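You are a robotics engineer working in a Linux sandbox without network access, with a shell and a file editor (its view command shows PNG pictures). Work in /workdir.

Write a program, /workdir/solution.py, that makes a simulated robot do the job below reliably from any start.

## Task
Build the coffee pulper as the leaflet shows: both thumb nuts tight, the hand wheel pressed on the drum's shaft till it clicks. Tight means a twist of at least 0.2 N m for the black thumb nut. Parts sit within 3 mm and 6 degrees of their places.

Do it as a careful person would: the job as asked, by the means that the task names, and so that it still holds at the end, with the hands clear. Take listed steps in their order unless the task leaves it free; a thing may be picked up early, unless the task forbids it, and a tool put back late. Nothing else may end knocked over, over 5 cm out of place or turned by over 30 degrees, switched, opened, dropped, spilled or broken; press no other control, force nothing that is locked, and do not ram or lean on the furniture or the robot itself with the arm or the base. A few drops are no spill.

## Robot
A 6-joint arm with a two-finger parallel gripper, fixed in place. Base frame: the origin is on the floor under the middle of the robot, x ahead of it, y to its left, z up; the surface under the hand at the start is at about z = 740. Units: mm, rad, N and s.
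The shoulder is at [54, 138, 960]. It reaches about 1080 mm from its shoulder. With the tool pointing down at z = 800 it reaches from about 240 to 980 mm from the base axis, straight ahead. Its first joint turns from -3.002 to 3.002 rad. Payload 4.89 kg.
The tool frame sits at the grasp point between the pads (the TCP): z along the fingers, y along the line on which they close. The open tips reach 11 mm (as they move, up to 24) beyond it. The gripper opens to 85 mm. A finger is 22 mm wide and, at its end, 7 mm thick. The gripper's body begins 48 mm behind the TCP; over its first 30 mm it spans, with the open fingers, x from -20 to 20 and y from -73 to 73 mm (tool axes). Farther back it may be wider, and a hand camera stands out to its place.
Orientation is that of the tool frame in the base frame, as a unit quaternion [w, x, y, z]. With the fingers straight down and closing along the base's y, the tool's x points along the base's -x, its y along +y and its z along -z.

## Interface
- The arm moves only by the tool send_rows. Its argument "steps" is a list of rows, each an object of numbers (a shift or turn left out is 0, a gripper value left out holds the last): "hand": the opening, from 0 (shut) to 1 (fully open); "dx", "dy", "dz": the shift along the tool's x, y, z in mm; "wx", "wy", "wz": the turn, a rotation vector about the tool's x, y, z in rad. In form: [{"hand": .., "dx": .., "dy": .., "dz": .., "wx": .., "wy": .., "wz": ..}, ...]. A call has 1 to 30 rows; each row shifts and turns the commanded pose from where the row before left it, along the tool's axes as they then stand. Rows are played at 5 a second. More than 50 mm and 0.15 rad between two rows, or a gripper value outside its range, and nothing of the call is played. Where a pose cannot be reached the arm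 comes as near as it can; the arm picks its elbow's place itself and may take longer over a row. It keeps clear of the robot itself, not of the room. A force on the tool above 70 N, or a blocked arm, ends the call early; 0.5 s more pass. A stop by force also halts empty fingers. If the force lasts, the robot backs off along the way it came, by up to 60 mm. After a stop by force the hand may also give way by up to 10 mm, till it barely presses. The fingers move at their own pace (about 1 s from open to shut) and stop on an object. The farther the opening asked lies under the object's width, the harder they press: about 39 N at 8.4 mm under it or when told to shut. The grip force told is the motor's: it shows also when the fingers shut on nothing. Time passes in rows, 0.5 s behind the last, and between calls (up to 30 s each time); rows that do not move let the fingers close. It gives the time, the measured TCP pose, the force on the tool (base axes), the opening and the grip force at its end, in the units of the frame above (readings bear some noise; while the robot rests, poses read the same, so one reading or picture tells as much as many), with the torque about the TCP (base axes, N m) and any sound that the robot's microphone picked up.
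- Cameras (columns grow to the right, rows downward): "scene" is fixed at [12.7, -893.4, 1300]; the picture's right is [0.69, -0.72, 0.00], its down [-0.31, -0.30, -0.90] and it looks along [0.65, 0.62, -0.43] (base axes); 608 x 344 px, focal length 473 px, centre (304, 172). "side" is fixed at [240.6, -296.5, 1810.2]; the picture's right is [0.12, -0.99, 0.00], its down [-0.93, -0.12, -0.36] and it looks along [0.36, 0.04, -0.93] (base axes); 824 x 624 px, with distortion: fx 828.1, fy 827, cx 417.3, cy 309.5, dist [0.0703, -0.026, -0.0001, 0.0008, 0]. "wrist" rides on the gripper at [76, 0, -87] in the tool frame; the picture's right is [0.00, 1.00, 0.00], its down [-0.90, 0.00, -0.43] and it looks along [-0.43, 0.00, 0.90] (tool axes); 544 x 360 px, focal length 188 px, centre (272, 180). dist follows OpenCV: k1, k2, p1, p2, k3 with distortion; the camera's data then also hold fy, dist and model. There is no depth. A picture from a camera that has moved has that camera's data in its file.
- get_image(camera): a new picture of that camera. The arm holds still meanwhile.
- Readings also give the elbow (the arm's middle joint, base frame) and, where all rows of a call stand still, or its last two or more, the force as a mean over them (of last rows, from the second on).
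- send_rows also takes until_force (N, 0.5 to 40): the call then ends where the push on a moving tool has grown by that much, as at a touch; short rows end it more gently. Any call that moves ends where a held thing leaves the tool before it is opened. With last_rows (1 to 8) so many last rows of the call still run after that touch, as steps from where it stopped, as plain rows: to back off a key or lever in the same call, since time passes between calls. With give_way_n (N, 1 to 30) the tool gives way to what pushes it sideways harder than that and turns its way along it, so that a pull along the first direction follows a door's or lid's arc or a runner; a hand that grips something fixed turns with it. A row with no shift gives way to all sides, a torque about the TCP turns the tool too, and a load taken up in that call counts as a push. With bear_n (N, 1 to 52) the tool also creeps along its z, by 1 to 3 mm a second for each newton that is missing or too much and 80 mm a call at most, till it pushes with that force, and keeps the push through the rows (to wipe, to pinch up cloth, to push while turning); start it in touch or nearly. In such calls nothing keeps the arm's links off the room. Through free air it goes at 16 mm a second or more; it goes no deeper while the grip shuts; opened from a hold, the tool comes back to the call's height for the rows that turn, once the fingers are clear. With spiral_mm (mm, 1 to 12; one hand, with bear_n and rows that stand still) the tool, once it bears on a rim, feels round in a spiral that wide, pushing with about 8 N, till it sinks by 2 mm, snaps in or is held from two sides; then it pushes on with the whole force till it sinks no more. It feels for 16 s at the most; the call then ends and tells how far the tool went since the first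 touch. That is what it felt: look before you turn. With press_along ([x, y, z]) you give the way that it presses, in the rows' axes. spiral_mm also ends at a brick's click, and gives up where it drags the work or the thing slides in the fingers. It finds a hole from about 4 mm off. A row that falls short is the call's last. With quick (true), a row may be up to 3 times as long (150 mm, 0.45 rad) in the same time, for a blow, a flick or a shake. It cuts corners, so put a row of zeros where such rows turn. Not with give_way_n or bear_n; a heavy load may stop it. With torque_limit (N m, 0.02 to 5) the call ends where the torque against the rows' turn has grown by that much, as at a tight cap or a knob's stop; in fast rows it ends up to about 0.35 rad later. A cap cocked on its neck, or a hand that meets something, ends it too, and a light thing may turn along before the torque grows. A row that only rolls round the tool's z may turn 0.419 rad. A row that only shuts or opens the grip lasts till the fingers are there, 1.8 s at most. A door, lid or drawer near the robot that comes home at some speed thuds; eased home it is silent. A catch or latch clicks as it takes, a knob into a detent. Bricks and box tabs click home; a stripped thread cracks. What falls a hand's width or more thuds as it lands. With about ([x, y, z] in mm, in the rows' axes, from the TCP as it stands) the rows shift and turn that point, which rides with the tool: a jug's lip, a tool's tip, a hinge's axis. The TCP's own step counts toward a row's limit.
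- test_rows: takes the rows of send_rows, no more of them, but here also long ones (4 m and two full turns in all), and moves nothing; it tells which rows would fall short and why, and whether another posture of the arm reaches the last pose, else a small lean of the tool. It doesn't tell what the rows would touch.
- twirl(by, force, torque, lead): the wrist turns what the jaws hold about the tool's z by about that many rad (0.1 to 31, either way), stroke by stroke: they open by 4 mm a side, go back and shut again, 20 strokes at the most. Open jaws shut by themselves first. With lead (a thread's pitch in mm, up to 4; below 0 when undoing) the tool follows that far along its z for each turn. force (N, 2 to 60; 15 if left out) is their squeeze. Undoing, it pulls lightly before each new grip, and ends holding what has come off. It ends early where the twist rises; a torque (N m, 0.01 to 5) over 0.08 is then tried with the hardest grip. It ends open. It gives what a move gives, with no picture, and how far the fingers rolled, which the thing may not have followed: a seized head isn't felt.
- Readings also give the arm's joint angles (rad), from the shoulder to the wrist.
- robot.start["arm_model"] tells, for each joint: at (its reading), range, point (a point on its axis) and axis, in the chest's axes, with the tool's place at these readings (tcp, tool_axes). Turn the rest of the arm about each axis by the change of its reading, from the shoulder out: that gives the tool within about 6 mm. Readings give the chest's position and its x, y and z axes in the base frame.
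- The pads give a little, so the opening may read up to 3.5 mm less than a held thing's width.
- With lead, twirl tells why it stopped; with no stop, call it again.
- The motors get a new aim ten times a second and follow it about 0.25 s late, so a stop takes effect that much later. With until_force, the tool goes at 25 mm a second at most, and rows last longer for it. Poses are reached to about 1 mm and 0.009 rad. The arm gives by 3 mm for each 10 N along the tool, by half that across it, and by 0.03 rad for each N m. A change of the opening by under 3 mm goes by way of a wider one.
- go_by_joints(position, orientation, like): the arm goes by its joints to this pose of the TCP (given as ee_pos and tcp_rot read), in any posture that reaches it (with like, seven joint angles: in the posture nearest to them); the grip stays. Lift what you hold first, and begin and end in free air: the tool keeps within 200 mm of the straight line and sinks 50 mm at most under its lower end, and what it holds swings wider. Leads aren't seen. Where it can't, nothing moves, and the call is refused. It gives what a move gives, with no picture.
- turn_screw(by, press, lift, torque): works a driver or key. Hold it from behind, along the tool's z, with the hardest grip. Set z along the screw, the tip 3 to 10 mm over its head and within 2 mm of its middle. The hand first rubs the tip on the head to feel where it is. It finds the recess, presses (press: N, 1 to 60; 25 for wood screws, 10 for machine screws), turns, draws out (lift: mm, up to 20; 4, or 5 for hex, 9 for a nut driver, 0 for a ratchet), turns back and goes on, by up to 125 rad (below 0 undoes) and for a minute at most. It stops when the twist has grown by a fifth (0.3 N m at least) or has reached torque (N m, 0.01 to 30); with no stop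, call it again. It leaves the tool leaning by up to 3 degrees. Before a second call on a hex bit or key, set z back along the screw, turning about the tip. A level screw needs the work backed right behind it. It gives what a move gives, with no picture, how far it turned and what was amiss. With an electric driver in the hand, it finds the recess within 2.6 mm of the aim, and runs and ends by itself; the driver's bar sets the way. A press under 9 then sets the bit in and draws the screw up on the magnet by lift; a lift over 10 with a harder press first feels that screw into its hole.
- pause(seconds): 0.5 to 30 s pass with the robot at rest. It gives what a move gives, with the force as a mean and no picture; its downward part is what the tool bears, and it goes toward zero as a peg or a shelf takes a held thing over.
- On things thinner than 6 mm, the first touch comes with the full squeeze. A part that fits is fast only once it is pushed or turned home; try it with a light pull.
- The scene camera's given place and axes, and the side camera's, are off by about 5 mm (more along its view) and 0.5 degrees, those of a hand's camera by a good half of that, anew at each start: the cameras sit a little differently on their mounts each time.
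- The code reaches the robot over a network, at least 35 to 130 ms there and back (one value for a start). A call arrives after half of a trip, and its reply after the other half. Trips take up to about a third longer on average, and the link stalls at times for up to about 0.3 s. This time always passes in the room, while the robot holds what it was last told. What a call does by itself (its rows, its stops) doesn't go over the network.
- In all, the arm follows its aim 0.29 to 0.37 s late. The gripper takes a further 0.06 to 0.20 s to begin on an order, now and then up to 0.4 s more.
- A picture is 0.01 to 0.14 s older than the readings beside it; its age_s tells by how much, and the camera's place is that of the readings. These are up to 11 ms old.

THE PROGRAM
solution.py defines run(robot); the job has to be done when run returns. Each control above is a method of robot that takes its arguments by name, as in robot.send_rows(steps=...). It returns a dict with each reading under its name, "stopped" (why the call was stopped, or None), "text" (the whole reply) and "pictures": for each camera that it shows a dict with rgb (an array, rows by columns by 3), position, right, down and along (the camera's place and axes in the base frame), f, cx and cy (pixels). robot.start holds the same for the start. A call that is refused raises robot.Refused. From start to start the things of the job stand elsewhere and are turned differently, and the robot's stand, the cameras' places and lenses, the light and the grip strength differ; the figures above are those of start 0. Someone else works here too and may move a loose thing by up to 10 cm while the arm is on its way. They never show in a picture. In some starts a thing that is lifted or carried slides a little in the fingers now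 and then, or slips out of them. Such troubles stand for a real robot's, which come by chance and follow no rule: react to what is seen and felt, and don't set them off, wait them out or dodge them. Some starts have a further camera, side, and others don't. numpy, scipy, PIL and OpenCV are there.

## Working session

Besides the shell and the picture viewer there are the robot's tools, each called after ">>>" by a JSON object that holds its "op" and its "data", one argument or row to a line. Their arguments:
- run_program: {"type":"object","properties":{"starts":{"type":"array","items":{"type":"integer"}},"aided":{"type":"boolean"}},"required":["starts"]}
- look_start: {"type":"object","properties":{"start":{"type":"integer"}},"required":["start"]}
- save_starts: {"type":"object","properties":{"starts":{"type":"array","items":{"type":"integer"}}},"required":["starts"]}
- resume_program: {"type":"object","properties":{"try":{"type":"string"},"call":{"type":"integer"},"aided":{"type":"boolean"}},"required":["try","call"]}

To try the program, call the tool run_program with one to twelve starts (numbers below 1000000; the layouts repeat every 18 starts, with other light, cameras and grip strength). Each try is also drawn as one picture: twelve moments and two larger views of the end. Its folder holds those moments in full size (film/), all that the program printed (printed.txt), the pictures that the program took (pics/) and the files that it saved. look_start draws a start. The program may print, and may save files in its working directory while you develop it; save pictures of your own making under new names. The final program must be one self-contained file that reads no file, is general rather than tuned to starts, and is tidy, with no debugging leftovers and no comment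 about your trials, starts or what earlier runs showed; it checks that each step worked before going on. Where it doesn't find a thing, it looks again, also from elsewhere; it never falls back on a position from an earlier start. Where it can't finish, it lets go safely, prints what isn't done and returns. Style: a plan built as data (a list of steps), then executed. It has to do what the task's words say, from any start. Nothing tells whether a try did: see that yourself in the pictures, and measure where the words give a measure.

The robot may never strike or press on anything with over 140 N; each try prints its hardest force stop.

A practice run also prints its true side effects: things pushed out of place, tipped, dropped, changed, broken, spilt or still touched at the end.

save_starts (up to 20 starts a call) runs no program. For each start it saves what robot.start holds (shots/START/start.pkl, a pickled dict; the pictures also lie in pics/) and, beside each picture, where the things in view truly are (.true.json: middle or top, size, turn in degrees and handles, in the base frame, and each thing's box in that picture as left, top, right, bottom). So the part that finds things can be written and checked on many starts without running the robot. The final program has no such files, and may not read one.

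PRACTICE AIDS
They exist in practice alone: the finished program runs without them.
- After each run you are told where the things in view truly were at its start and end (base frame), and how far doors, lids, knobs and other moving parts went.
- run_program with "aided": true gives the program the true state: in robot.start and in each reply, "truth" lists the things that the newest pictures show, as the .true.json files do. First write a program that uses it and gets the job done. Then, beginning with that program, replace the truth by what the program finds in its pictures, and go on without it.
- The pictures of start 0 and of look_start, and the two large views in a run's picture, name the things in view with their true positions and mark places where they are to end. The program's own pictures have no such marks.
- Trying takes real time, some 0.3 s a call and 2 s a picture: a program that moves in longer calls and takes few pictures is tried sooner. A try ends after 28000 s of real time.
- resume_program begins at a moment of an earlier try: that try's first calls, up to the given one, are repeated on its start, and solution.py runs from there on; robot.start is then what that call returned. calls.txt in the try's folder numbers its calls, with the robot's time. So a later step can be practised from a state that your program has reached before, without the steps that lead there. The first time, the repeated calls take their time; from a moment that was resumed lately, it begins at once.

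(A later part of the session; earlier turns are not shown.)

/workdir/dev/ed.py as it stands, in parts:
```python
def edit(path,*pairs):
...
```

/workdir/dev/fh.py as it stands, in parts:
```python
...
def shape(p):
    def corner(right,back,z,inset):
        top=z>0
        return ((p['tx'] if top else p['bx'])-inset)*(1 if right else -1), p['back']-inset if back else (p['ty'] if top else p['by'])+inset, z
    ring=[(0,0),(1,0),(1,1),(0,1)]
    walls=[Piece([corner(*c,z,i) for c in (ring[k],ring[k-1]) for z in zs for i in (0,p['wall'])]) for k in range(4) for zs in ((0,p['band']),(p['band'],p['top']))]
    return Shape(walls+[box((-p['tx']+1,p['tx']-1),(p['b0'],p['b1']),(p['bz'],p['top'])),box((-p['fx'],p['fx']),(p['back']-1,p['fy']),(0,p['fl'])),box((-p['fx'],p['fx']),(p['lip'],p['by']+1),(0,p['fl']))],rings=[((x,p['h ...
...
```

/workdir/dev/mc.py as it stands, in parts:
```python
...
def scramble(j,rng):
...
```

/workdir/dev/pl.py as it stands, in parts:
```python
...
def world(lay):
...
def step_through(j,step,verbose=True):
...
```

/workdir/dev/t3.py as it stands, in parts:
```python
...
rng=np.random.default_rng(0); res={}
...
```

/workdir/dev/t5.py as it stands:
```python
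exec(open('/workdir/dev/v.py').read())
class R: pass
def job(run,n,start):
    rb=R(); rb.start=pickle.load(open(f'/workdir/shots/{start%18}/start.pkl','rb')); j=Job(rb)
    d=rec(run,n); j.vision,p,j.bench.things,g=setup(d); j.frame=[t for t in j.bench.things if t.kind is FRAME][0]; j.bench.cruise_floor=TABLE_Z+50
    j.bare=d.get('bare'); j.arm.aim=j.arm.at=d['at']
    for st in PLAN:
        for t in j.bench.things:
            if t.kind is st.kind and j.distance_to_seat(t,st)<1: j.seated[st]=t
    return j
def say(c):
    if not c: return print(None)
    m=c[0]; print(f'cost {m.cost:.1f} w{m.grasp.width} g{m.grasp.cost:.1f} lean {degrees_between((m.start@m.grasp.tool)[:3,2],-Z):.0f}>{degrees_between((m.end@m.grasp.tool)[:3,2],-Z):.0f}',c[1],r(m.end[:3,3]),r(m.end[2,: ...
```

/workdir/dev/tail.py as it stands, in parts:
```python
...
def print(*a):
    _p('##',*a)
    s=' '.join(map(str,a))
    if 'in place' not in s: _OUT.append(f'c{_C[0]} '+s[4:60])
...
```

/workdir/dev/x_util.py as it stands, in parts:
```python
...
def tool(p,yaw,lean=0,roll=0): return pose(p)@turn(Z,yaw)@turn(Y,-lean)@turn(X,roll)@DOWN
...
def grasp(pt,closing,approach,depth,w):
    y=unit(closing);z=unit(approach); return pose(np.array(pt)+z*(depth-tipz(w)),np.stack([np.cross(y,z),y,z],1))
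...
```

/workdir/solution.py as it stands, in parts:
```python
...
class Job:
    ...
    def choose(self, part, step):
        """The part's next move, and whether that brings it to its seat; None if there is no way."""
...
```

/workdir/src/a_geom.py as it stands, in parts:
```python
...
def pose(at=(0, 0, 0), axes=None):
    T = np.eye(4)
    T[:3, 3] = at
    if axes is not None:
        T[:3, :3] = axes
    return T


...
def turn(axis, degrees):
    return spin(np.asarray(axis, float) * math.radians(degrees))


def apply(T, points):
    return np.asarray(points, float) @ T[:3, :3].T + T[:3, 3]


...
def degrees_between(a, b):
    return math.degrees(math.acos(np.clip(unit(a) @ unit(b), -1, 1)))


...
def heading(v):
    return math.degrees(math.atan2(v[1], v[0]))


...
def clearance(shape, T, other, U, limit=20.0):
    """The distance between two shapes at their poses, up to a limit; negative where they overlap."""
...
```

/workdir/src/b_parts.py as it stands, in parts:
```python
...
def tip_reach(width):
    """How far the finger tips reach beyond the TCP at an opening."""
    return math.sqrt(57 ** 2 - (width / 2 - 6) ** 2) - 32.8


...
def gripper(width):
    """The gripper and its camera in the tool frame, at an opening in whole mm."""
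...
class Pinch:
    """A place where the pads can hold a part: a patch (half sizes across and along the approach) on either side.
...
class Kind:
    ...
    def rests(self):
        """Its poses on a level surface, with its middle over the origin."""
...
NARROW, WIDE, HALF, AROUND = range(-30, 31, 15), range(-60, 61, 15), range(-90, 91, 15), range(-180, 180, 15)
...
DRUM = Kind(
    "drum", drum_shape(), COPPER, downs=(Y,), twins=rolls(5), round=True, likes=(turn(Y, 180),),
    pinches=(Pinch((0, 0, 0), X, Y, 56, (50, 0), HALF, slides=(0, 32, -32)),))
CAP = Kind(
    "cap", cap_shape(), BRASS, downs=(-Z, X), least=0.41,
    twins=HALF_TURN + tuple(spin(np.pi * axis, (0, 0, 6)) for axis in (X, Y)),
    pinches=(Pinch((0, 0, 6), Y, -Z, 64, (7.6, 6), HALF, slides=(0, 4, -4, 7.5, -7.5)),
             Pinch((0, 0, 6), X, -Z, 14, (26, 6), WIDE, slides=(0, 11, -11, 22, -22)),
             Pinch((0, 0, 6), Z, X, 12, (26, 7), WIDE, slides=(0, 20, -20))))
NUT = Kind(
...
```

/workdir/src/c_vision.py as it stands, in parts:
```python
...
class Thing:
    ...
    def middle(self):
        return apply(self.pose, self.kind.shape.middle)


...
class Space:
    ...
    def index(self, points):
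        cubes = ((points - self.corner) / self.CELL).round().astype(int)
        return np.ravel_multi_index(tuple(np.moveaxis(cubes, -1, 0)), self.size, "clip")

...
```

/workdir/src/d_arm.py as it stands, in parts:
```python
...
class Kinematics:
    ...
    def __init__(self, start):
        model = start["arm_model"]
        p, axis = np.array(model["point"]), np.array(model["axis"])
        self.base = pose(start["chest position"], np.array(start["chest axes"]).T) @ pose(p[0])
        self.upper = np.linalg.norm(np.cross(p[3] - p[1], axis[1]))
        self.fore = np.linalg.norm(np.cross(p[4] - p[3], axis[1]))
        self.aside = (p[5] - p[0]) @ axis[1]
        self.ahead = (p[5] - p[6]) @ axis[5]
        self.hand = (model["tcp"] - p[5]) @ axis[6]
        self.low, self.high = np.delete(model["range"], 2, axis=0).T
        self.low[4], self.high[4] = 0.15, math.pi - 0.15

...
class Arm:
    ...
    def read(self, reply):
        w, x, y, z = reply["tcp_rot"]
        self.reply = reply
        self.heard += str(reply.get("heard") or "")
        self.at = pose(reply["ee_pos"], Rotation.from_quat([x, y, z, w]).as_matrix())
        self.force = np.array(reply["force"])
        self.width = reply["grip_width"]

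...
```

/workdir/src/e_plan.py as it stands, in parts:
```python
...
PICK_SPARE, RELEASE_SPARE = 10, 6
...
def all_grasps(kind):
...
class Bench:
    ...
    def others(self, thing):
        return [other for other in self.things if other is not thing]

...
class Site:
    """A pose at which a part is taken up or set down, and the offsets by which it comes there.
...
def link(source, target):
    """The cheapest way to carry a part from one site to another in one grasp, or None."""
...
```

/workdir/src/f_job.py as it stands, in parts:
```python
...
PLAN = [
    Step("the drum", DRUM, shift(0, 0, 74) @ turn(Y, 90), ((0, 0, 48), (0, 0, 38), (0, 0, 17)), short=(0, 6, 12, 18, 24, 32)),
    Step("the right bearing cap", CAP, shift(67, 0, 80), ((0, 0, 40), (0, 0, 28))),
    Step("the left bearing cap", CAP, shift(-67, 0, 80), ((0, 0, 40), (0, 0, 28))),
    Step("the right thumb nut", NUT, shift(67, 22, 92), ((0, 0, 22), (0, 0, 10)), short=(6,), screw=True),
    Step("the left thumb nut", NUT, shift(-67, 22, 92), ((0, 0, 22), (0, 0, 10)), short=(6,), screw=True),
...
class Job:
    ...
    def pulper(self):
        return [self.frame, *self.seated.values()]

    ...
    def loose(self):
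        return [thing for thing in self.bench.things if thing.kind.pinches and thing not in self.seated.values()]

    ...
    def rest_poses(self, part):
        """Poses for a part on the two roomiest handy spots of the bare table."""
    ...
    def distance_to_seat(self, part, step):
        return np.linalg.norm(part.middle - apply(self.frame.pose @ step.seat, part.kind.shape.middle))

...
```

View /workdir/o.png

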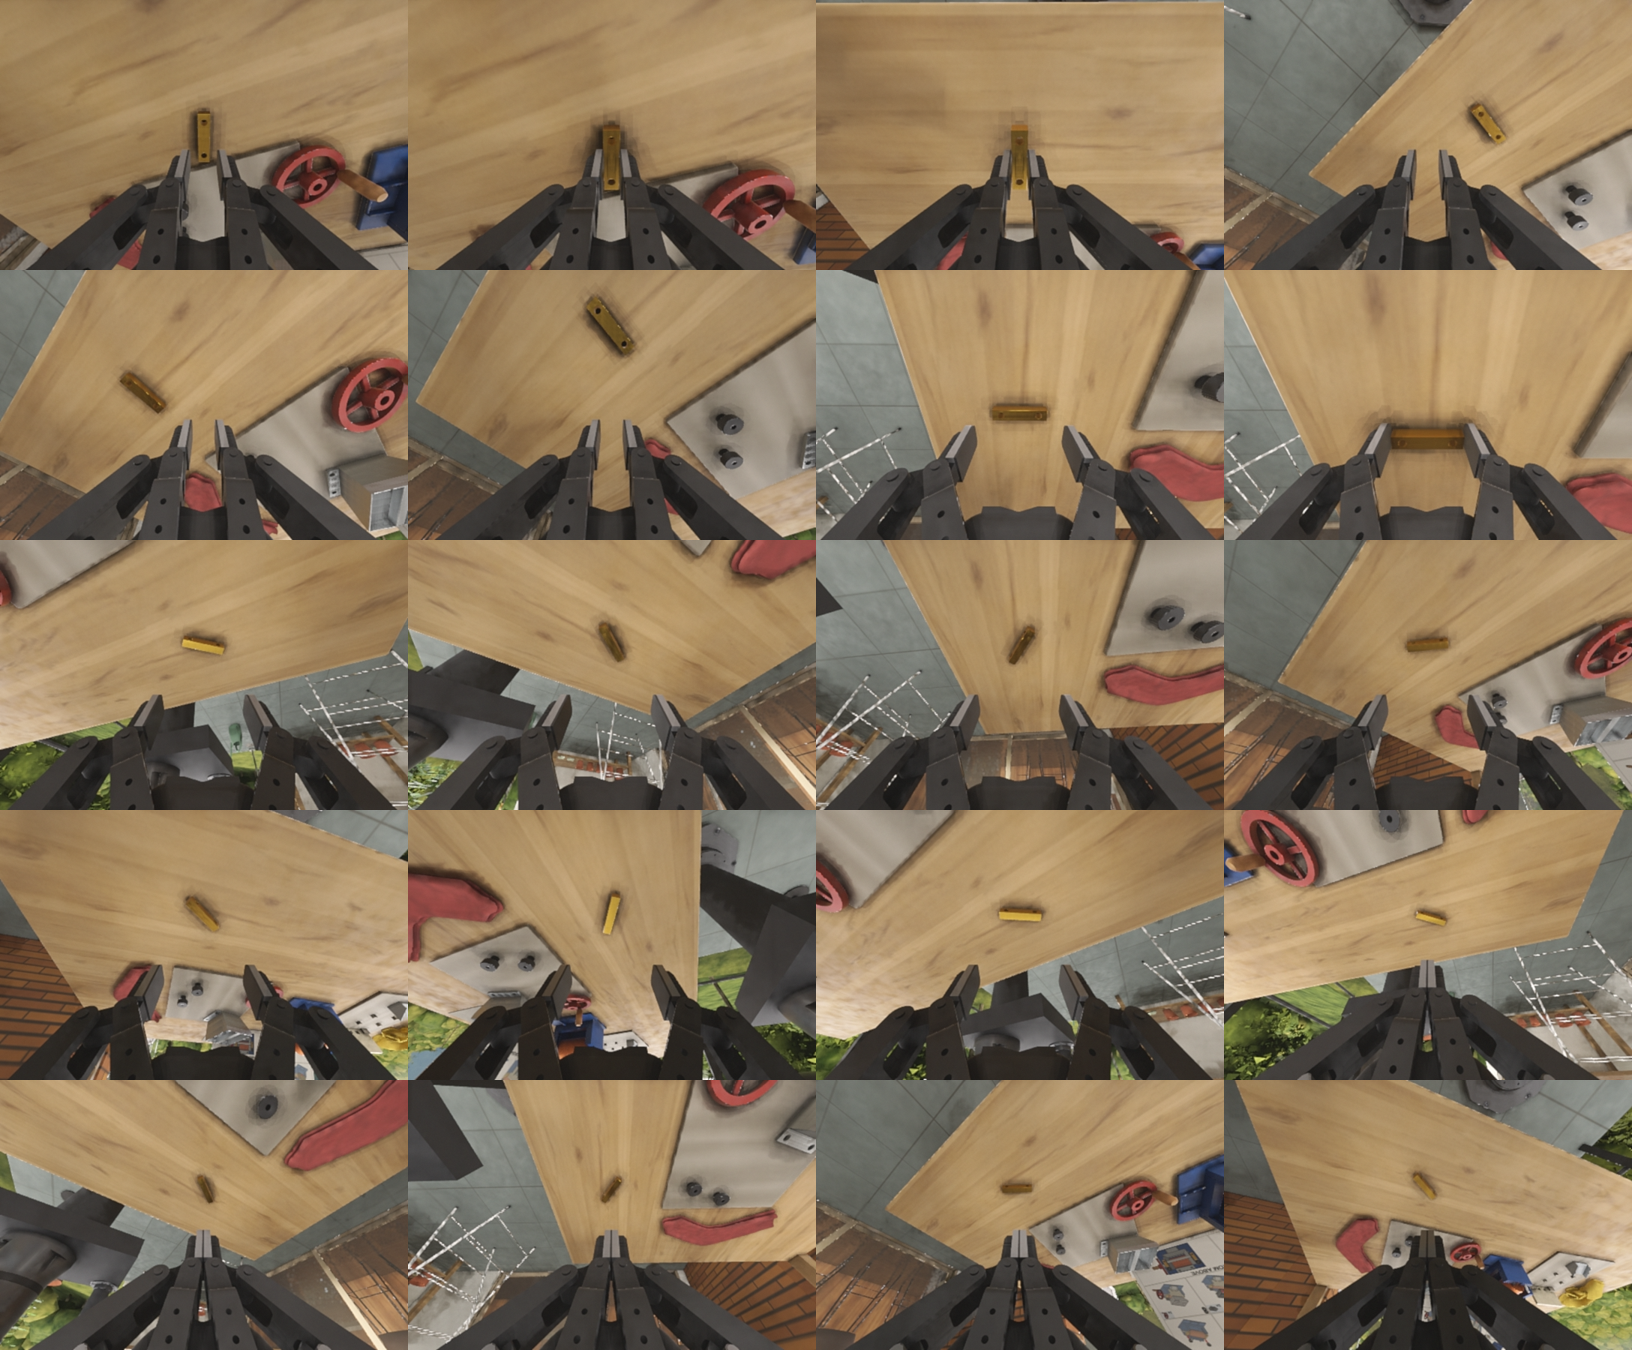

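```bash
cd /workdir; cat > /tmp/c2.py <<'E'
exec(open('/workdir/dev/pl.py').read())
G=all_grasps(CAP)
print(len(G))
rows=[]
for g in G:
    if g.width!=64: continue
    out=[]
    for rest in CAP.rests:
        best=(-99,0)
        for tw in CAP.twins:
            T=pose((500,0,740))@rest@tw@g.tool
            lean=degrees_between(T[:3,2],-Z)
            low=min(apply(T,gripper(w).corners)[:,2].min() for w in (64,74))-740
            if lean<70: best=max(best,(low,lean))
        out.append(best)
    rows.append((min(o[0] for o in out),out,g.cost,g.fits,r(g.tool[:3,3]),r(g.tool[:3,2],2)))
rows.sort(key=lambda x:-x[0])
for x in rows[:24]: print(r(x[0]),r(x[1]),r(x[2]),*x[3:])
print([round(tip_reach(w),1) for w in (64,70,74,85)])
E
OMP_NUM_THREADS=1 timeout 400 python /tmp/c2.py
```

```text
1050
0.5 [[0.5, 30.0], [0.9, 60.0]] 1.5 True [-13.6, 0.0, 21.5] [0.5, 0.0, -0.87]
0.5 [[0.5, 30.0], [0.9, 60.0]] 1.5 True [13.6, 0.0, 21.5] [-0.5, 0.0, -0.87]
-0.0 [[-0.0, 45.0], [1.0, 45.0]] 1.4 True [-14.4, 0.0, 20.4] [0.71, 0.0, -0.71]
-0.0 [[-0.0, 45.0], [1.0, 45.0]] 1.4 True [-14.4, 0.0, 20.4] [0.71, 0.0, -0.71]
-0.0 [[-0.0, 45.0], [1.0, 45.0]] 1.4 True [14.4, 0.0, 20.4] [-0.71, 0.0, -0.71]
-0.0 [[-0.0, 45.0], [1.0, 45.0]] 1.4 True [14.4, 0.0, 20.4] [-0.71, 0.0, -0.71]
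-1.7 [[-1.7, 60.0], [-1.3, 30.0]] 1.7 True [-12.7, 0.0, 18.0] [0.87, 0.0, -0.5]
-1.7 [[-1.7, 60.0], [-1.3, 30.0]] 1.7 True [12.7, 0.0, 18.0] [-0.87, 0.0, -0.5]
-2.1 [[-2.1, 30.0], [-0.6, 60.0]] 0.8 True [-12.1, 0.0, 18.9] [0.5, 0.0, -0.87]
-2.1 [[-2.1, 30.0], [-0.6, 60.0]] 0.8 True [12.1, 0.0, 18.9] [-0.5, 0.0, -0.87]
-2.1 [[-2.1, 45.0], [-1.1, 45.0]] 0.6 True [-12.3, 0.0, 18.3] [0.71, 0.0, -0.71]
-2.1 [[-2.1, 45.0], [-1.1, 45.0]] 0.6 True [-12.3, 0.0, 18.3] [0.71, 0.0, -0.71]
-2.1 [[-2.1, 45.0], [-1.1, 45.0]] 0.6 True [12.3, 0.0, 18.3] [-0.71, 0.0, -0.71]
-2.1 [[-2.1, 45.0], [-1.1, 45.0]] 0.6 True [12.3, 0.0, 18.3] [-0.71, 0.0, -0.71]
-3.3 [[1.3, 30.0], [-3.3, 60.0]] 1.2 True [-9.4, 0.0, 22.3] [0.5, 0.0, -0.87]
-3.3 [[1.3, 30.0], [-3.3, 60.0]] 1.2 True [9.4, 0.0, 22.3] [-0.5, 0.0, -0.87]
-3.3 [[-3.3, 60.0], [3.9, 30.0]] 1.4 True [-17.9, 0.0, 16.4] [0.87, 0.0, -0.5]
-3.3 [[-3.3, 60.0], [3.9, 30.0]] 1.4 True [17.9, 0.0, 16.4] [-0.87, 0.0, -0.5]
-3.9 [[-3.2, 60.0], [-3.9, 30.0]] 0.9 True [-10.1, 0.0, 16.5] [0.87, 0.0, -0.5]
-3.9 [[-3.2, 60.0], [-3.9, 30.0]] 0.9 True [10.1, 0.0, 16.5] [-0.87, 0.0, -0.5]
-4.1 [[-4.1, 45.0], [2.6, 45.0]] 1.6 True [-16.0, 0.0, 16.4] [0.71, 0.0, -0.71]
-4.1 [[-4.1, 45.0], [2.6, 45.0]] 1.6 True [-16.0, 0.0, 16.4] [0.71, 0.0, -0.71]
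-4.1 [[-4.1, 45.0], [2.6, 45.0]] 1.6 True [16.0, 0.0, 16.4] [-0.71, 0.0, -0.71]
-4.1 [[-4.1, 45.0], [2.6, 45.0]] 1.6 True [16.0, 0.0, 16.4] [-0.71, 0.0, -0.71]
[17.9, 16.3, 15.0, 11.0]
```

```bash
cd /workdir; python - <<'E'
exec(open('dev/ed.py').read())
edit('b_parts.py','''    pinches=(Pinch((0, 0, 6), Y, -Z, 64, (7.6, 6), HALF, slides=(0, 4, -4, 7.5, -7.5)),
''','''    pinches=(Pinch((0, 0, 6), Y, -Z, 64, (7.6, 6), HALF, slides=(0, 4, -4, 7.5, -7.5)),
             Pinch((0, 0, 6), Y, -Z, 64, (7.6, 6), range(-45, 46, 90), 3, slides=(0.7, -0.7), bites=(3.6, 2.8, 2)),
''')
E
./build.sh; cat dev/load.py | head -30; cat > dev/rests.py <<'E'
exec(open('/workdir/dev/pl.py').read())
import copy
for lay in map(int,sys.argv[1].split(',')):
    j=world(lay); rng=np.random.default_rng(lay)
    for s in PLAN:
        part=min([t for t in j.loose() if t.kind is s.kind],key=lambda t:j.distance_to_seat(t,s))
        if s.name not in ('the left thumb nut',) and (len(sys.argv)<3 or s.kind.name in sys.argv[2]):
            out=[]; t0=time.time()
            spot=j.rest_poses(part)[0]; spot=apply(spot,part.kind.shape.middle)*(1,1,0)+(0,0,740)
            for k,rest in enumerate(s.kind.rests):
                j.bench.things=[t for t in j.bench.things if t is not part]+[part]
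                part.pose=pose(spot)@turn(Z,rng.uniform(0,360))@rest
                hidden=[t for t in j.loose() if t.kind is s.kind and t is not part]
                j.bench.things=[t for t in j.bench.things if t not in hidden]
                out.append(f'[{k}]'+step_through(j,s)); del j.seated[s]
                j.bench.things+=hidden
            print(lay,s.kind.name,*out,f'{time.time()-t0:.0f}s',flush=True)
        part.pose=j.frame.pose@s.seat; j.seated[s]=part
E
(OMP_NUM_THREADS=1 timeout 200 python dev/rests.py 15,2 > o1.txt 2>&1 &) ; OMP_NUM_THREADS=1 timeout 200 python dev/rests.py 7,12 > o2.txt 2>&1; sleep 3; cat o1.txt o2.txt
```

```text
1914 solution.py
import sys,time,glob,pickle,json,os; sys.path.insert(0,'/workdir/dev'); from mont import mont
exec(''.join(open(f).read() for f in sorted(glob.glob('/workdir/src/*.py'))))
TRUTH={int(k):v for k,v in json.load(open('/workdir/dev/truth.json')).items()}
def pic(f,E=np.eye(4)):
    d=pickle.load(open(f,'rb')); return Picture(d['pic'],d['at'],d['width'],E)
def survey_pics(layout): return [pic(f) for f in sorted(glob.glob(f'/workdir/runs/01[12]_start{layout+18}/s?.pkl'))]

KINDS=dict(frame=FRAME,drum=DRUM,cap=CAP,nut=NUT,plate=PLATE,chute=CHUTE,hopper=HOPPER,wheel=WHEEL,board=BOARD,leaflet=LEAFLET)
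def true_thing(t):
    k=KINDS[t['name'].split()[-1]]; R=turn(Z,t['yaw']); c=np.array(t['centre'],float)
    if k is DRUM: R=R@turn(X,-90)
    if k is NUT: R=R@turn(X,t['tilt'])
    if k is BOARD: c[2]=744.5
    if k is LEAFLET: c[2]=872.5
    return Thing(k,pose(c)@R@pose(-k.shape.middle))
def draw(v,p,things,others=(),scale=2):
    im=cv2.resize(p.rgb,None,fx=scale,fy=scale,interpolation=cv2.INTER_CUBIC)
    for t in things:
        P,A=v.seen_edges(t,p,[o for o in list(things)+list(others) if o is not t])
        for uv in p.project(apply(inv(p.camera@v.mount)@t.pose,P)): cv2.circle(im,tuple(((uv+0.5)*scale*16-8).astype(int)),10,(0,255,0),-1,cv2.LINE_AA,4)
    return im
15 drum [0]1.7 2s
15 cap [0]2.8 [1]8.7>2.7 10s
15 cap [0]2.7 [1]1.4>8.3 13s
15 nut [0]0.3 [1]4.5>4.1 [2]4.1 35s
15 plate [0]1.5 [1]5.5>4.9 [2]4.0 [3]2.3>4.0 6s
15 chute [0]1.1 [1]3.8 [2]3.4>1.1 [3]3.5>0.9 [4]6.1>3.4>0.9 26s
15 hopper [0]0.2 [1]NONE [2]1.4 [3]1.9 [4]2.2 [5]NONE 6s
15 wheel [0]0.2>5.9 [1]2.5>6.7>8.3 18s
2 drum [0]2.4 6s
2 cap [0]2.8 [1]8.5 6s
2 cap [0]2.9 [1]8.7 5s
2 nut [0]0.3 [1]4.5>4.1 [2]4.2 31s
2 plate [0]1.1 [1]5.8>4.2 [2]4.4 [3]2.1>4.5 5s
7 drum [0]3.3 6s
7 cap [0]3.1 [1]8.6 5s
7 cap [0]3.0 [1]8.6 5s
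7 nut [0]0.3 [1]4.6>4.0 [2]4.1 30s
7 plate [0]1.3 [1]7.3>4.4 [2]4.5 [3]2.1>4.4 7s
7 chute [0]0.7 [1]2.3>0.7 [2]3.4>0.7 [3]3.5>0.8 [4]5.5>3.4>0.7 17s
7 hopper [0]0.5 [1]NONE [2]1.8 [3]1.7 [4]2.3 [5]NONE 5s
7 wheel [0]2.3 [1]6.7>2.4 5s
12 drum [0]1.7 2s
12 cap [0]2.7 [1]8.7>2.7 11s
12 cap [0]2.8 [1]8.9 3s
12 nut [0]0.3 [1]4.5>4.0 [2]4.1 41s
12 plate [0]1.3 [1]5.7>4.1 [2]2.3>1.2 [3]2.7>4.1 5s
12 chute [0]1.0 [1]2.7 [2]3.5>0.9 [3]3.5>0.9 [4]6.0>3.4>1.0 21s
12 hopper [0]0.5 [1]NONE [2]1.9 [3]1.4 [4]2.6 [5]NONE 6s
12 wheel [0]3.9 [1]6.2!clear way for the arm>2.9 6s
```

```bash
cd /workdir; diff -r src /tmp/src_024; cat o1.txt | tail -5; pgrep -af python | head
```

```text
diff -r src/b_parts.py /tmp/src_024/b_parts.py
161d160
<              Pinch((0, 0, 6), Y, -Z, 64, (7.6, 6), range(-45, 46, 90), 3, slides=(0.7, -0.7), bites=(3.6, 2.8, 2)),
2 nut [0]0.3 [1]4.5>4.1 [2]4.2 31s
2 plate [0]1.1 [1]5.8>4.2 [2]4.4 [3]2.1>4.5 5s
2 chute [0]1.0 [1]4.3 [2]3.4>0.7 [3]3.5>0.8 [4]5.5>3.5>0.7 16s
2 hopper [0]0.4 [1]NONE [2]1.7 [3]1.5 [4]2.0 [5]NONE 6s
2 wheel [0]2.6 [1]NONE 5s
```

```bash
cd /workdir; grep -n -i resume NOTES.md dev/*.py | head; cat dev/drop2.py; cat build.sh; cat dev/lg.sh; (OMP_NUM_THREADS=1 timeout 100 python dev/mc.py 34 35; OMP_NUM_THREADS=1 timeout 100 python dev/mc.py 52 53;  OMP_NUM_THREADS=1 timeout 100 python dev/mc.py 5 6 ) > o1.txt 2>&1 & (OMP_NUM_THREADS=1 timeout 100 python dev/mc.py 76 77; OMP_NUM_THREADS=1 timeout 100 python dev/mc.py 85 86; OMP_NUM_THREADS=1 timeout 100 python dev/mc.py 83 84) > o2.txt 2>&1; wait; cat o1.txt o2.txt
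```

```text
# ---- dev only: let some parts go once on their way, to practise the recovery
MOVES_PER_STEP=8
_DROPPED=set(); _fit_in=Job.fit_in; _ONLY=(DRUM,PLATE,CHUTE); _SEED=5
def _drop(self,T,way,step):
    if step in _DROPPED: return _fit_in(self,T,way,step)
    _DROPPED.add(step)
    rng=np.random.default_rng(int(abs(self.frame.pose[0,3])//20)+int(abs(self.frame.pose[1,3])//20)*37+PLAN.index(step)*1001+_SEED)
    rows=self.bench.route(self.arm.aim,self.bench.viewpoint(self.frame.middle,self.arm.width,self.grasp,220,0.7*self.near_side(self.frame.middle)),self.grasp.width,self.grasp)
    rows=rows[:max(1,int(rng.uniform(0.2,1)*len(rows)))]
    self.arm.follow(rows+rows[-1:]); _p(_t(self),'DROP',step.name,_r(apply(inv(self.frame.pose),self.grasp.part_at(self.arm.at).middle),0))
    self.arm.grip(self.grasp.width+8); self.robot.pause(seconds=1); self.arm.grip(0); self.check_grip()
    self.arm.width=0; self.check_grip()
Job.fit_in=_drop
_do=Job.do
def _do2(self,step):
    if step.kind not in _ONLY: return True
    ok=_do(self,step); _p('RESULT',step.name,ok); return True
Job.do=_do2
#!/bin/bash
# build.sh [dev [extra.py]]
cd /workdir; cat src/*.py > solution.py
if [ "$1" = dev ]; then cat dev/tail.py >> solution.py; [ -n "$2" ] && cat "$2" >> solution.py; fi
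python3 -m pyflakes solution.py 2>/dev/null; python3 -c "import ast;ast.parse(open('solution.py').read())"; wc -l solution.py
#!/bin/bash
# lg.sh RUN : the unusual lines of each log
for d in /workdir/runs/$1*; do echo "== $(basename $d)"; grep -v -E "in place|twirl.*rose|^    picked|sits True|inspect .* moved [01] rest 0 tilt [0-2] |choose cost [0-2]\.[0-9] .*[0-9] $|^\[[0-9]+\|c[23][0-9]\|p16\] stock" $d/log.txt | grep -v -E "push .* -> \[-?[01](\.[0-9])?,-?[01](\.[0-9])?,-?[01](\.[0-9])?\] F \[-?[0-4],-?[0-4],-?[0-4]\] True" | sed -e 's/stopped in row [0-9]*: //; s/it sank and bears again, or is held from two sides/SPIRAL-sank/; s/the force on the tool changed by as much as was asked.*as the tool got/touch/; s/   ! send_rows/ !/; s/the held thing left the tool/LEFT/' | uniq -c | sed 's/^ *1 //' | cut -c1-${2:-170}; done
34 16 r678 y83 dr 3.3 ca 3.9 ca 9.7 nu 1.2 nu 0.3 pl 1.4 ch 1.4 ho 0.5 wh 2.6 22s
52 16 r704 y-15 dr 2.1 ca 2.8 ca NONE nu 0.5 nu 0.3 pl 1.4 ch 1.0 ho 0.2 wh 0.3>6.0 28s
5 5 r691 y6 dr 2.2 ca 2.8 ca 2.7 nu 0.5 nu 0.5 pl 1.5 ch 1.1 ho 0.8 wh NONE 14s
76 4 r696 y46 dr 2.7 ca 3.0 ca 9.3 nu 0.3 nu 0.4 pl 2.6 ch 1.3 ho 0.3 wh 4.1 22s
85 13 r586 y88 dr 2.2 ca 2.9 ca NONE nu 0.3 nu 0.9 pl 2.4 ch 1.3 ho 0.5 wh 2.2 41s
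83 11 r803 y14 dr 2.8 ca 3.4>3.1 ca 2.8 nu 0.6 nu 4.7>4.0 pl 1.9>1.0 ch 1.2 ho 0.5 wh NONE 53s
```

```bash
cd /workdir; python - <<'E'
import pickle, numpy as np
s=pickle.load(open('shots/15/start.pkl','rb'))
def plain(x):
    if isinstance(x,dict): return {k:plain(v) for k,v in x.items()}
    if isinstance(x,np.ndarray): return x.tolist()
    if isinstance(x,(list,tuple)): return [plain(v) for v in x]
    return x
keep={k:plain(s[k]) for k in ('arm_model','chest position','chest axes')}
open('dev/res.py','w').write(f'''
_KEEP={keep!r}
_run2=run
_do=Job.do
def _do2(self,step):
    return _do(self,step) if PLAN.index(step)<3 else False
Job.do=_do2
MOVES_PER_STEP=5
def run(robot):
    robot.start.setdefault("pictures",{{}})
    for k,v in _KEEP.items(): robot.start.setdefault(k,v)
    _run2(robot)
''')
E
./build.sh dev dev/res.py
cat > /tmp/c3.py <<'E'
exec(open('/workdir/dev/mc.py').read())
for seed,idx in ((52,2),(85,2),(5,8),(83,8)):
    j=world(seed%18); scramble(j,np.random.default_rng(seed))
    for s in PLAN[:idx]:
        part=min([t for t in j.loose() if t.kind is s.kind],key=lambda t:j.distance_to_seat(t,s)); part.pose=j.frame.pose@s.seat; j.seated[s]=part
    s=PLAN[idx]; part=min([t for t in j.loose() if t.kind is s.kind],key=lambda t:j.distance_to_seat(t,s))
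    F=j.frame.pose
    src=Site(j.bench,part,part.pose); goal=Site(j.bench,part,F@s.seat,s.way@F[:3,:3].T,RELEASE_SPARE)
    a,b=link(src,src),link(goal,goal)
    print(seed,'src',a and round(a.cost,1),'goal',b and round(b.cost,1),'part',r(part.middle,0),'reach',round(np.linalg.norm(part.middle[:2]-(54,138))),'frame',r(F[:3,3],0),round(heading(F[:3,0])),
      sorted((round(clearance(part.kind.shape,part.pose,o.kind.shape,o.pose,200)),o.kind.name) for o in j.bench.others(part))[:4],
      'goalnear',sorted((round(clearance(part.kind.shape,F@s.seat,o.kind.shape,o.pose,200)),o.kind.name) for o in j.bench.others(part) if o not in j.pulper())[:2],flush=True)
    if b:
        for _ in range(6):
            b=link(goal,goal)
            if not b: break
            T=b.end@b.grasp.tool; print('   goal grasp w',b.grasp.width,round(b.cost,1),'lean',round(degrees_between(T[:3,2],-Z)),r(b.grasp.tool[:3,3],0),r(b.grasp.tool[:3,2],2))
            goal.costs[:,goal.grasps.index(b.grasp)]=np.inf
E
OMP_NUM_THREADS=1 nohup timeout 300 python /tmp/c3.py > o1.txt 2>&1 &
sed -n 290,300p runs/024_start231/calls.txt
```

```text
1989 solution.py
290 512.9 s send_rows
291 512.9 s get_image
292 516.1 s send_rows
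293 516.1 s get_image
294 522.9 s send_rows
295 526.0 s send_rows
296 526.1 s get_image
297 557.0 s send_rows
298 558.1 s send_rows
299 561.9 s send_rows
300 563.0 s send_rows
```

>>> {"op": "resume_program", "data": {
  "try": "024_start231",
  "call": 295
}}

```text
start 231: the program ran to its end; ended at 1370 s after 373 calls; force stops 0; side effects: none; picture: runs/025_start231/film.png
truly, at the start (base frame, mm): pulper frame middle [673.0, 76.0, 799.0], turned -1.0 degrees; copper drum middle [637.0, 334.0, 777.0], turned -176.0 degrees; breast plate middle [724.0, 346.0, 785.0], turned -86.0 degrees; bean chute middle [541.0, 322.0, 769.0], turned -86.0 degrees; bearing cap middle [497.0, -195.0, 746.0], turned 72.0 degrees; bearing cap middle [429.0, -101.0, 746.0], turned -71.0 degrees; cherry hopper middle [756.0, -138.0, 778.0], turned 163.0 degrees; black thumb nut middle [587.0, -262.0, 761.0], turned -14.0 degrees; black thumb nut middle [653.0, -287.0, 761.0], turned 177.0 degrees; hand wheel middle [599.0, -75.0, 774.0], turned 85.0 degrees; left coffee pulper parts board middle [628.0, 339.0, 753.0], turned -86.0 degrees
truly, at the end (base frame, mm): pulper frame middle [673.0, 76.0, 799.0], turned -1.0 degrees; copper drum middle [692.0, 93.0, 813.0], turned 89.0 degrees; breast plate middle [724.0, 346.0, 785.0], turned -86.0 degrees; bean chute middle [541.0, 322.0, 769.0], turned -86.0 degrees; bearing cap middle [351.0, 438.0, 746.0], turned 30.0 degrees; bearing cap middle [741.0, 93.0, 826.0], turned -1.0 degrees; cherry hopper middle [756.0, -138.0, 778.0], turned 163.0 degrees; black thumb nut middle [587.0, -262.0, 761.0], turned -14.0 degrees; black thumb nut middle [653.0, -287.0, 761.0], turned 177.0 degrees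; hand wheel middle [599.0, -75.0, 774.0], turned 85.0 degrees; yellow face cloth middle [706.0, 563.0, 760.0], its own corners [[608.0, 577.0, 743.0], [685.0, 506.0, 743.0], [879.0, 582.0, 743.0], [675.0, 673.0, 745.0]], 34% lying open; left coffee pulper parts board middle [628.0, 339.0, 753.0], turned -86.0 degrees
c118 drum: it is not where it was
c208 right bearing cap: it is not where it was
c259 right bearing cap: it does not lie well in the fingers
c279 right bearing cap: it is not where it was
c370 right bearing cap: it is not where it was
c373 done: the right bearing cap, the left bearing cap, the r 1089s
```

```bash
cd /workdir; cat o1.txt; cat runs/025_start231/log.txt | cut -c1-220
```

```text
52 src None goal 2.8 part [860.0, 544.0, 746.0] reach 902 frame [449.0, 587.0, 740.0] 41 [(44, 'hopper'), (46, 'leaflet'), (114, 'nut'), (117, 'board')] goalnear [(71, 'board'), (107, 'hopper')]
   goal grasp w 64 2.8 lean 0 [-8.0, 0.0, 21.0] [0.0, 0.0, -1.0]
   goal grasp w 64 2.8 lean 0 [8.0, 0.0, 21.0] [0.0, 0.0, -1.0]
   goal grasp w 64 3.2 lean 0 [-8.0, 0.0, 24.0] [0.0, 0.0, -1.0]
   goal grasp w 64 3.2 lean 0 [8.0, 0.0, 24.0] [0.0, 0.0, -1.0]
   goal grasp w 64 5.5 lean 30 [-14.0, 0.0, 21.0] [0.5, 0.0, -0.87]
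   goal grasp w 64 5.5 lean 30 [14.0, 0.0, 21.0] [-0.5, 0.0, -0.87]
85 src None goal 3.1 part [944.0, -10.0, 746.0] reach 903 frame [597.0, 232.0, 740.0] 112 [(10, 'board'), (17, 'hopper'), (23, 'leaflet'), (70, 'nut')] goalnear [(73, 'hopper'), (87, 'board')]
   goal grasp w 64 3.1 lean 0 [-8.0, 0.0, 21.0] [0.0, 0.0, -1.0]
   goal grasp w 64 3.1 lean 0 [8.0, 0.0, 21.0] [0.0, 0.0, -1.0]
   goal grasp w 64 3.4 lean 0 [8.0, 0.0, 21.0] [0.0, 0.0, -1.0]
   goal grasp w 64 3.4 lean 0 [-8.0, 0.0, 21.0] [0.0, 0.0, -1.0]
   goal grasp w 64 3.4 lean 0 [-8.0, 0.0, 24.0] [0.0, 0.0, -1.0]
   goal grasp w 64 3.4 lean 0 [8.0, 0.0, 24.0] [0.0, 0.0, -1.0]
5 src 0.1 goal None part [449.0, 471.0, 776.0] reach 517 frame [329.0, 637.0, 740.0] 74 [(0, 'board'), (27, 'frame'), (53, 'chute'), (68, 'plate')] goalnear [(26, 'leaflet'), (43, 'board')]
83 src 0.1 goal None part [361.0, -523.0, 766.0] reach 728 frame [747.0, -416.0, 740.0] -17 [(12, 'board'), (200, 'board'), (200, 'cap'), (200, 'cap')] goalnear [(34, 'leaflet'), (58, 'board')]
[694|c95|p25] stock bo[627,339,744]0.73 bo[670,-204,744]0.49 dr[1074,-438,776]0.27 ho[755,-137,778]0.45 pl[723,346,785]0.59 wh[598,-75,775]0.56 ch[540,323,769]0.54 ca[768,540,756]0.35 nu[652,-287,761]0.64 nu[586,-262,761
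    p32 tumbled? drum 0.19 n546 pics 7 [1234,-552,911] 
## the drum: it is not where it was
[832|c157|p42] stock ca[404,-289,756]0.34 ca[767,541,747]0.32 bare 232
    p49 tumbled? drum 0.46 n938 pics 7 [691,93,814] 
[896|c174|p49] inspect drum [691,93,814] 0.46 moved 29 rest 0 tilt 138 TUMBLED 
[938|c186|p52]  sits True 0.52/0.52 n293 [1,0.2] 
## the drum: in place
    p60 tumbled? cap 0.21 n1067 pics 8 [718,564,778] 
## the right bearing cap: it is not where it was
[1035|c237|p69] stock ca[404,-293,747]0.41 bare 219
[1070|c245|p72] inspect cap [403,-293,747] 0.50 moved 1 rest 1 tilt 0 
    choose cost 8.7 w64 g5.4 lean 45>45 VIA [353,436,740]
    p74 SLID [-2.9,0,-1.4][0,5.9,0]  was 
    picked c259 w 63.9 seen 0.61 n132
## the right bearing cap: it does not lie well in the fingers
   ! send_rows c260 1103.3 stopped in row 13: the held thing left the tool   [0,0,0] 0.2
    p81 tumbled? cap 0.02 n983 pics 7 [530,-111,751] 
## the right bearing cap: it is not where it was
[1214|c316|p91] stock ca[475,-162,747]0.35 ca[767,540,747]0.31 bare 219
[1260|c328|p94] inspect cap [475,-162,747] 0.53 moved 0 rest 1 tilt 0 
    choose cost 8.7 w64 g5.4 lean 45>45 VIA [353,436,740]
    picked c343 w 64.0 seen 0.61 n132
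    p106 tumbled? cap 0.22 n1189 pics 9 [717,564,777] 
## the right bearing cap: it is not where it was
## Not done: the right bearing cap, the left bearing cap, the right thumb nut, the left thumb nut, the breast plate, the bean chute, the hopper, the hand wheel
```

```bash
cd /workdir; python - <<'E'
exec(open('dev/ed.py').read())
edit('b_parts.py','''             Pinch((0, 0, 6), Y, -Z, 64, (7.6, 6), range(-45, 46, 90), 3, slides=(0.7, -0.7), bites=(3.6, 2.8, 2)),
''','''             # A corner of each end, to roll it upright from its side with the finger tips clear of the table.
             *(Pinch((0, 0, 6), Y, -Z, 64, (7.6, 6), range(-45, 46, 90), cost, slides=(0.7, -0.7), bites=(bite,))
               for cost, bite in ((6, 3.6), (9, 2.4))),
''')
E
./build.sh; cat > /tmp/c4.py <<'E'
exec(open('/workdir/dev/pl.py').read())
j=world(int(sys.argv[1]))
part=[t for t in j.loose() if t.kind is DRUM][0]; part.pose=j.frame.pose@PLAN[0].seat; j.seated[PLAN[0]]=part
cap=[t for t in j.loose() if t.kind is CAP][0]
say(j.choose(cap,PLAN[1]))
spot=apply(j.rest_poses(cap)[0],CAP.shape.middle)*(1,1,0)+(0,0,740)
for yaw in (20,110):
    cap.pose=pose(spot)@turn(Z,yaw)@CAP.rests[1]; say(j.choose(cap,PLAN[2]))
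E
OMP_NUM_THREADS=1 timeout 50 python /tmp/c4.py 15 > o1.txt 2>&1 & OMP_NUM_THREADS=1 timeout 50 python /tmp/c4.py 2 > o2.txt 2>&1; wait; cat o1.txt o2.txt; diff solution.py runs/024_start231/solution.py; tail -3 solution.py
```

```text
1916 solution.py
cost 1.8 w14 g1.0 lean 0>0 False [470.6, 158.1, 740.0] [0.0, 0.0, 1.0]
cost 1.4 w12 g0.2 lean 0>0 False [473.6, 152.9, 747.0] [-1.0, 0.0, 0.0]
cost 11.5 w64 g8.0 lean 45>45 True [606.3, 95.2, 820.0] [0.0, 0.0, 1.0]
cost 3.3 w64 g0.8 lean 0>0 True [580.2, -379.0, 820.0] [0.0, 0.0, 1.0]
cost 11.7 w64 g8.0 lean 45>45 True [532.2, -504.1, 820.0] [0.0, 0.0, 1.0]
cost 11.6 w64 g8.0 lean 45>45 True [532.2, -504.1, 820.0] [0.0, 0.0, 1.0]
386,388d385
<              # A corner of each end, to roll it upright from its side with the finger tips clear of the table.
<              *(Pinch((0, 0, 6), Y, -Z, 64, (7.6, 6), range(-45, 46, 90), cost, slides=(0.7, -0.7), bites=(bite,))
<                for cost, bite in ((6, 3.6), (9, 2.4))),
    job.persist("clearing the hand", job.finish)
    left = [step.name for step in PLAN if step not in job.seated]
    print("Not done: " + ", ".join(left) if left else "The pulper is built.")
```

```bash
cd /workdir; mkdir -p /tmp/src_026 && cp src/* /tmp/src_026/; grep -c "dev only" solution.py
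```

```text
0
```

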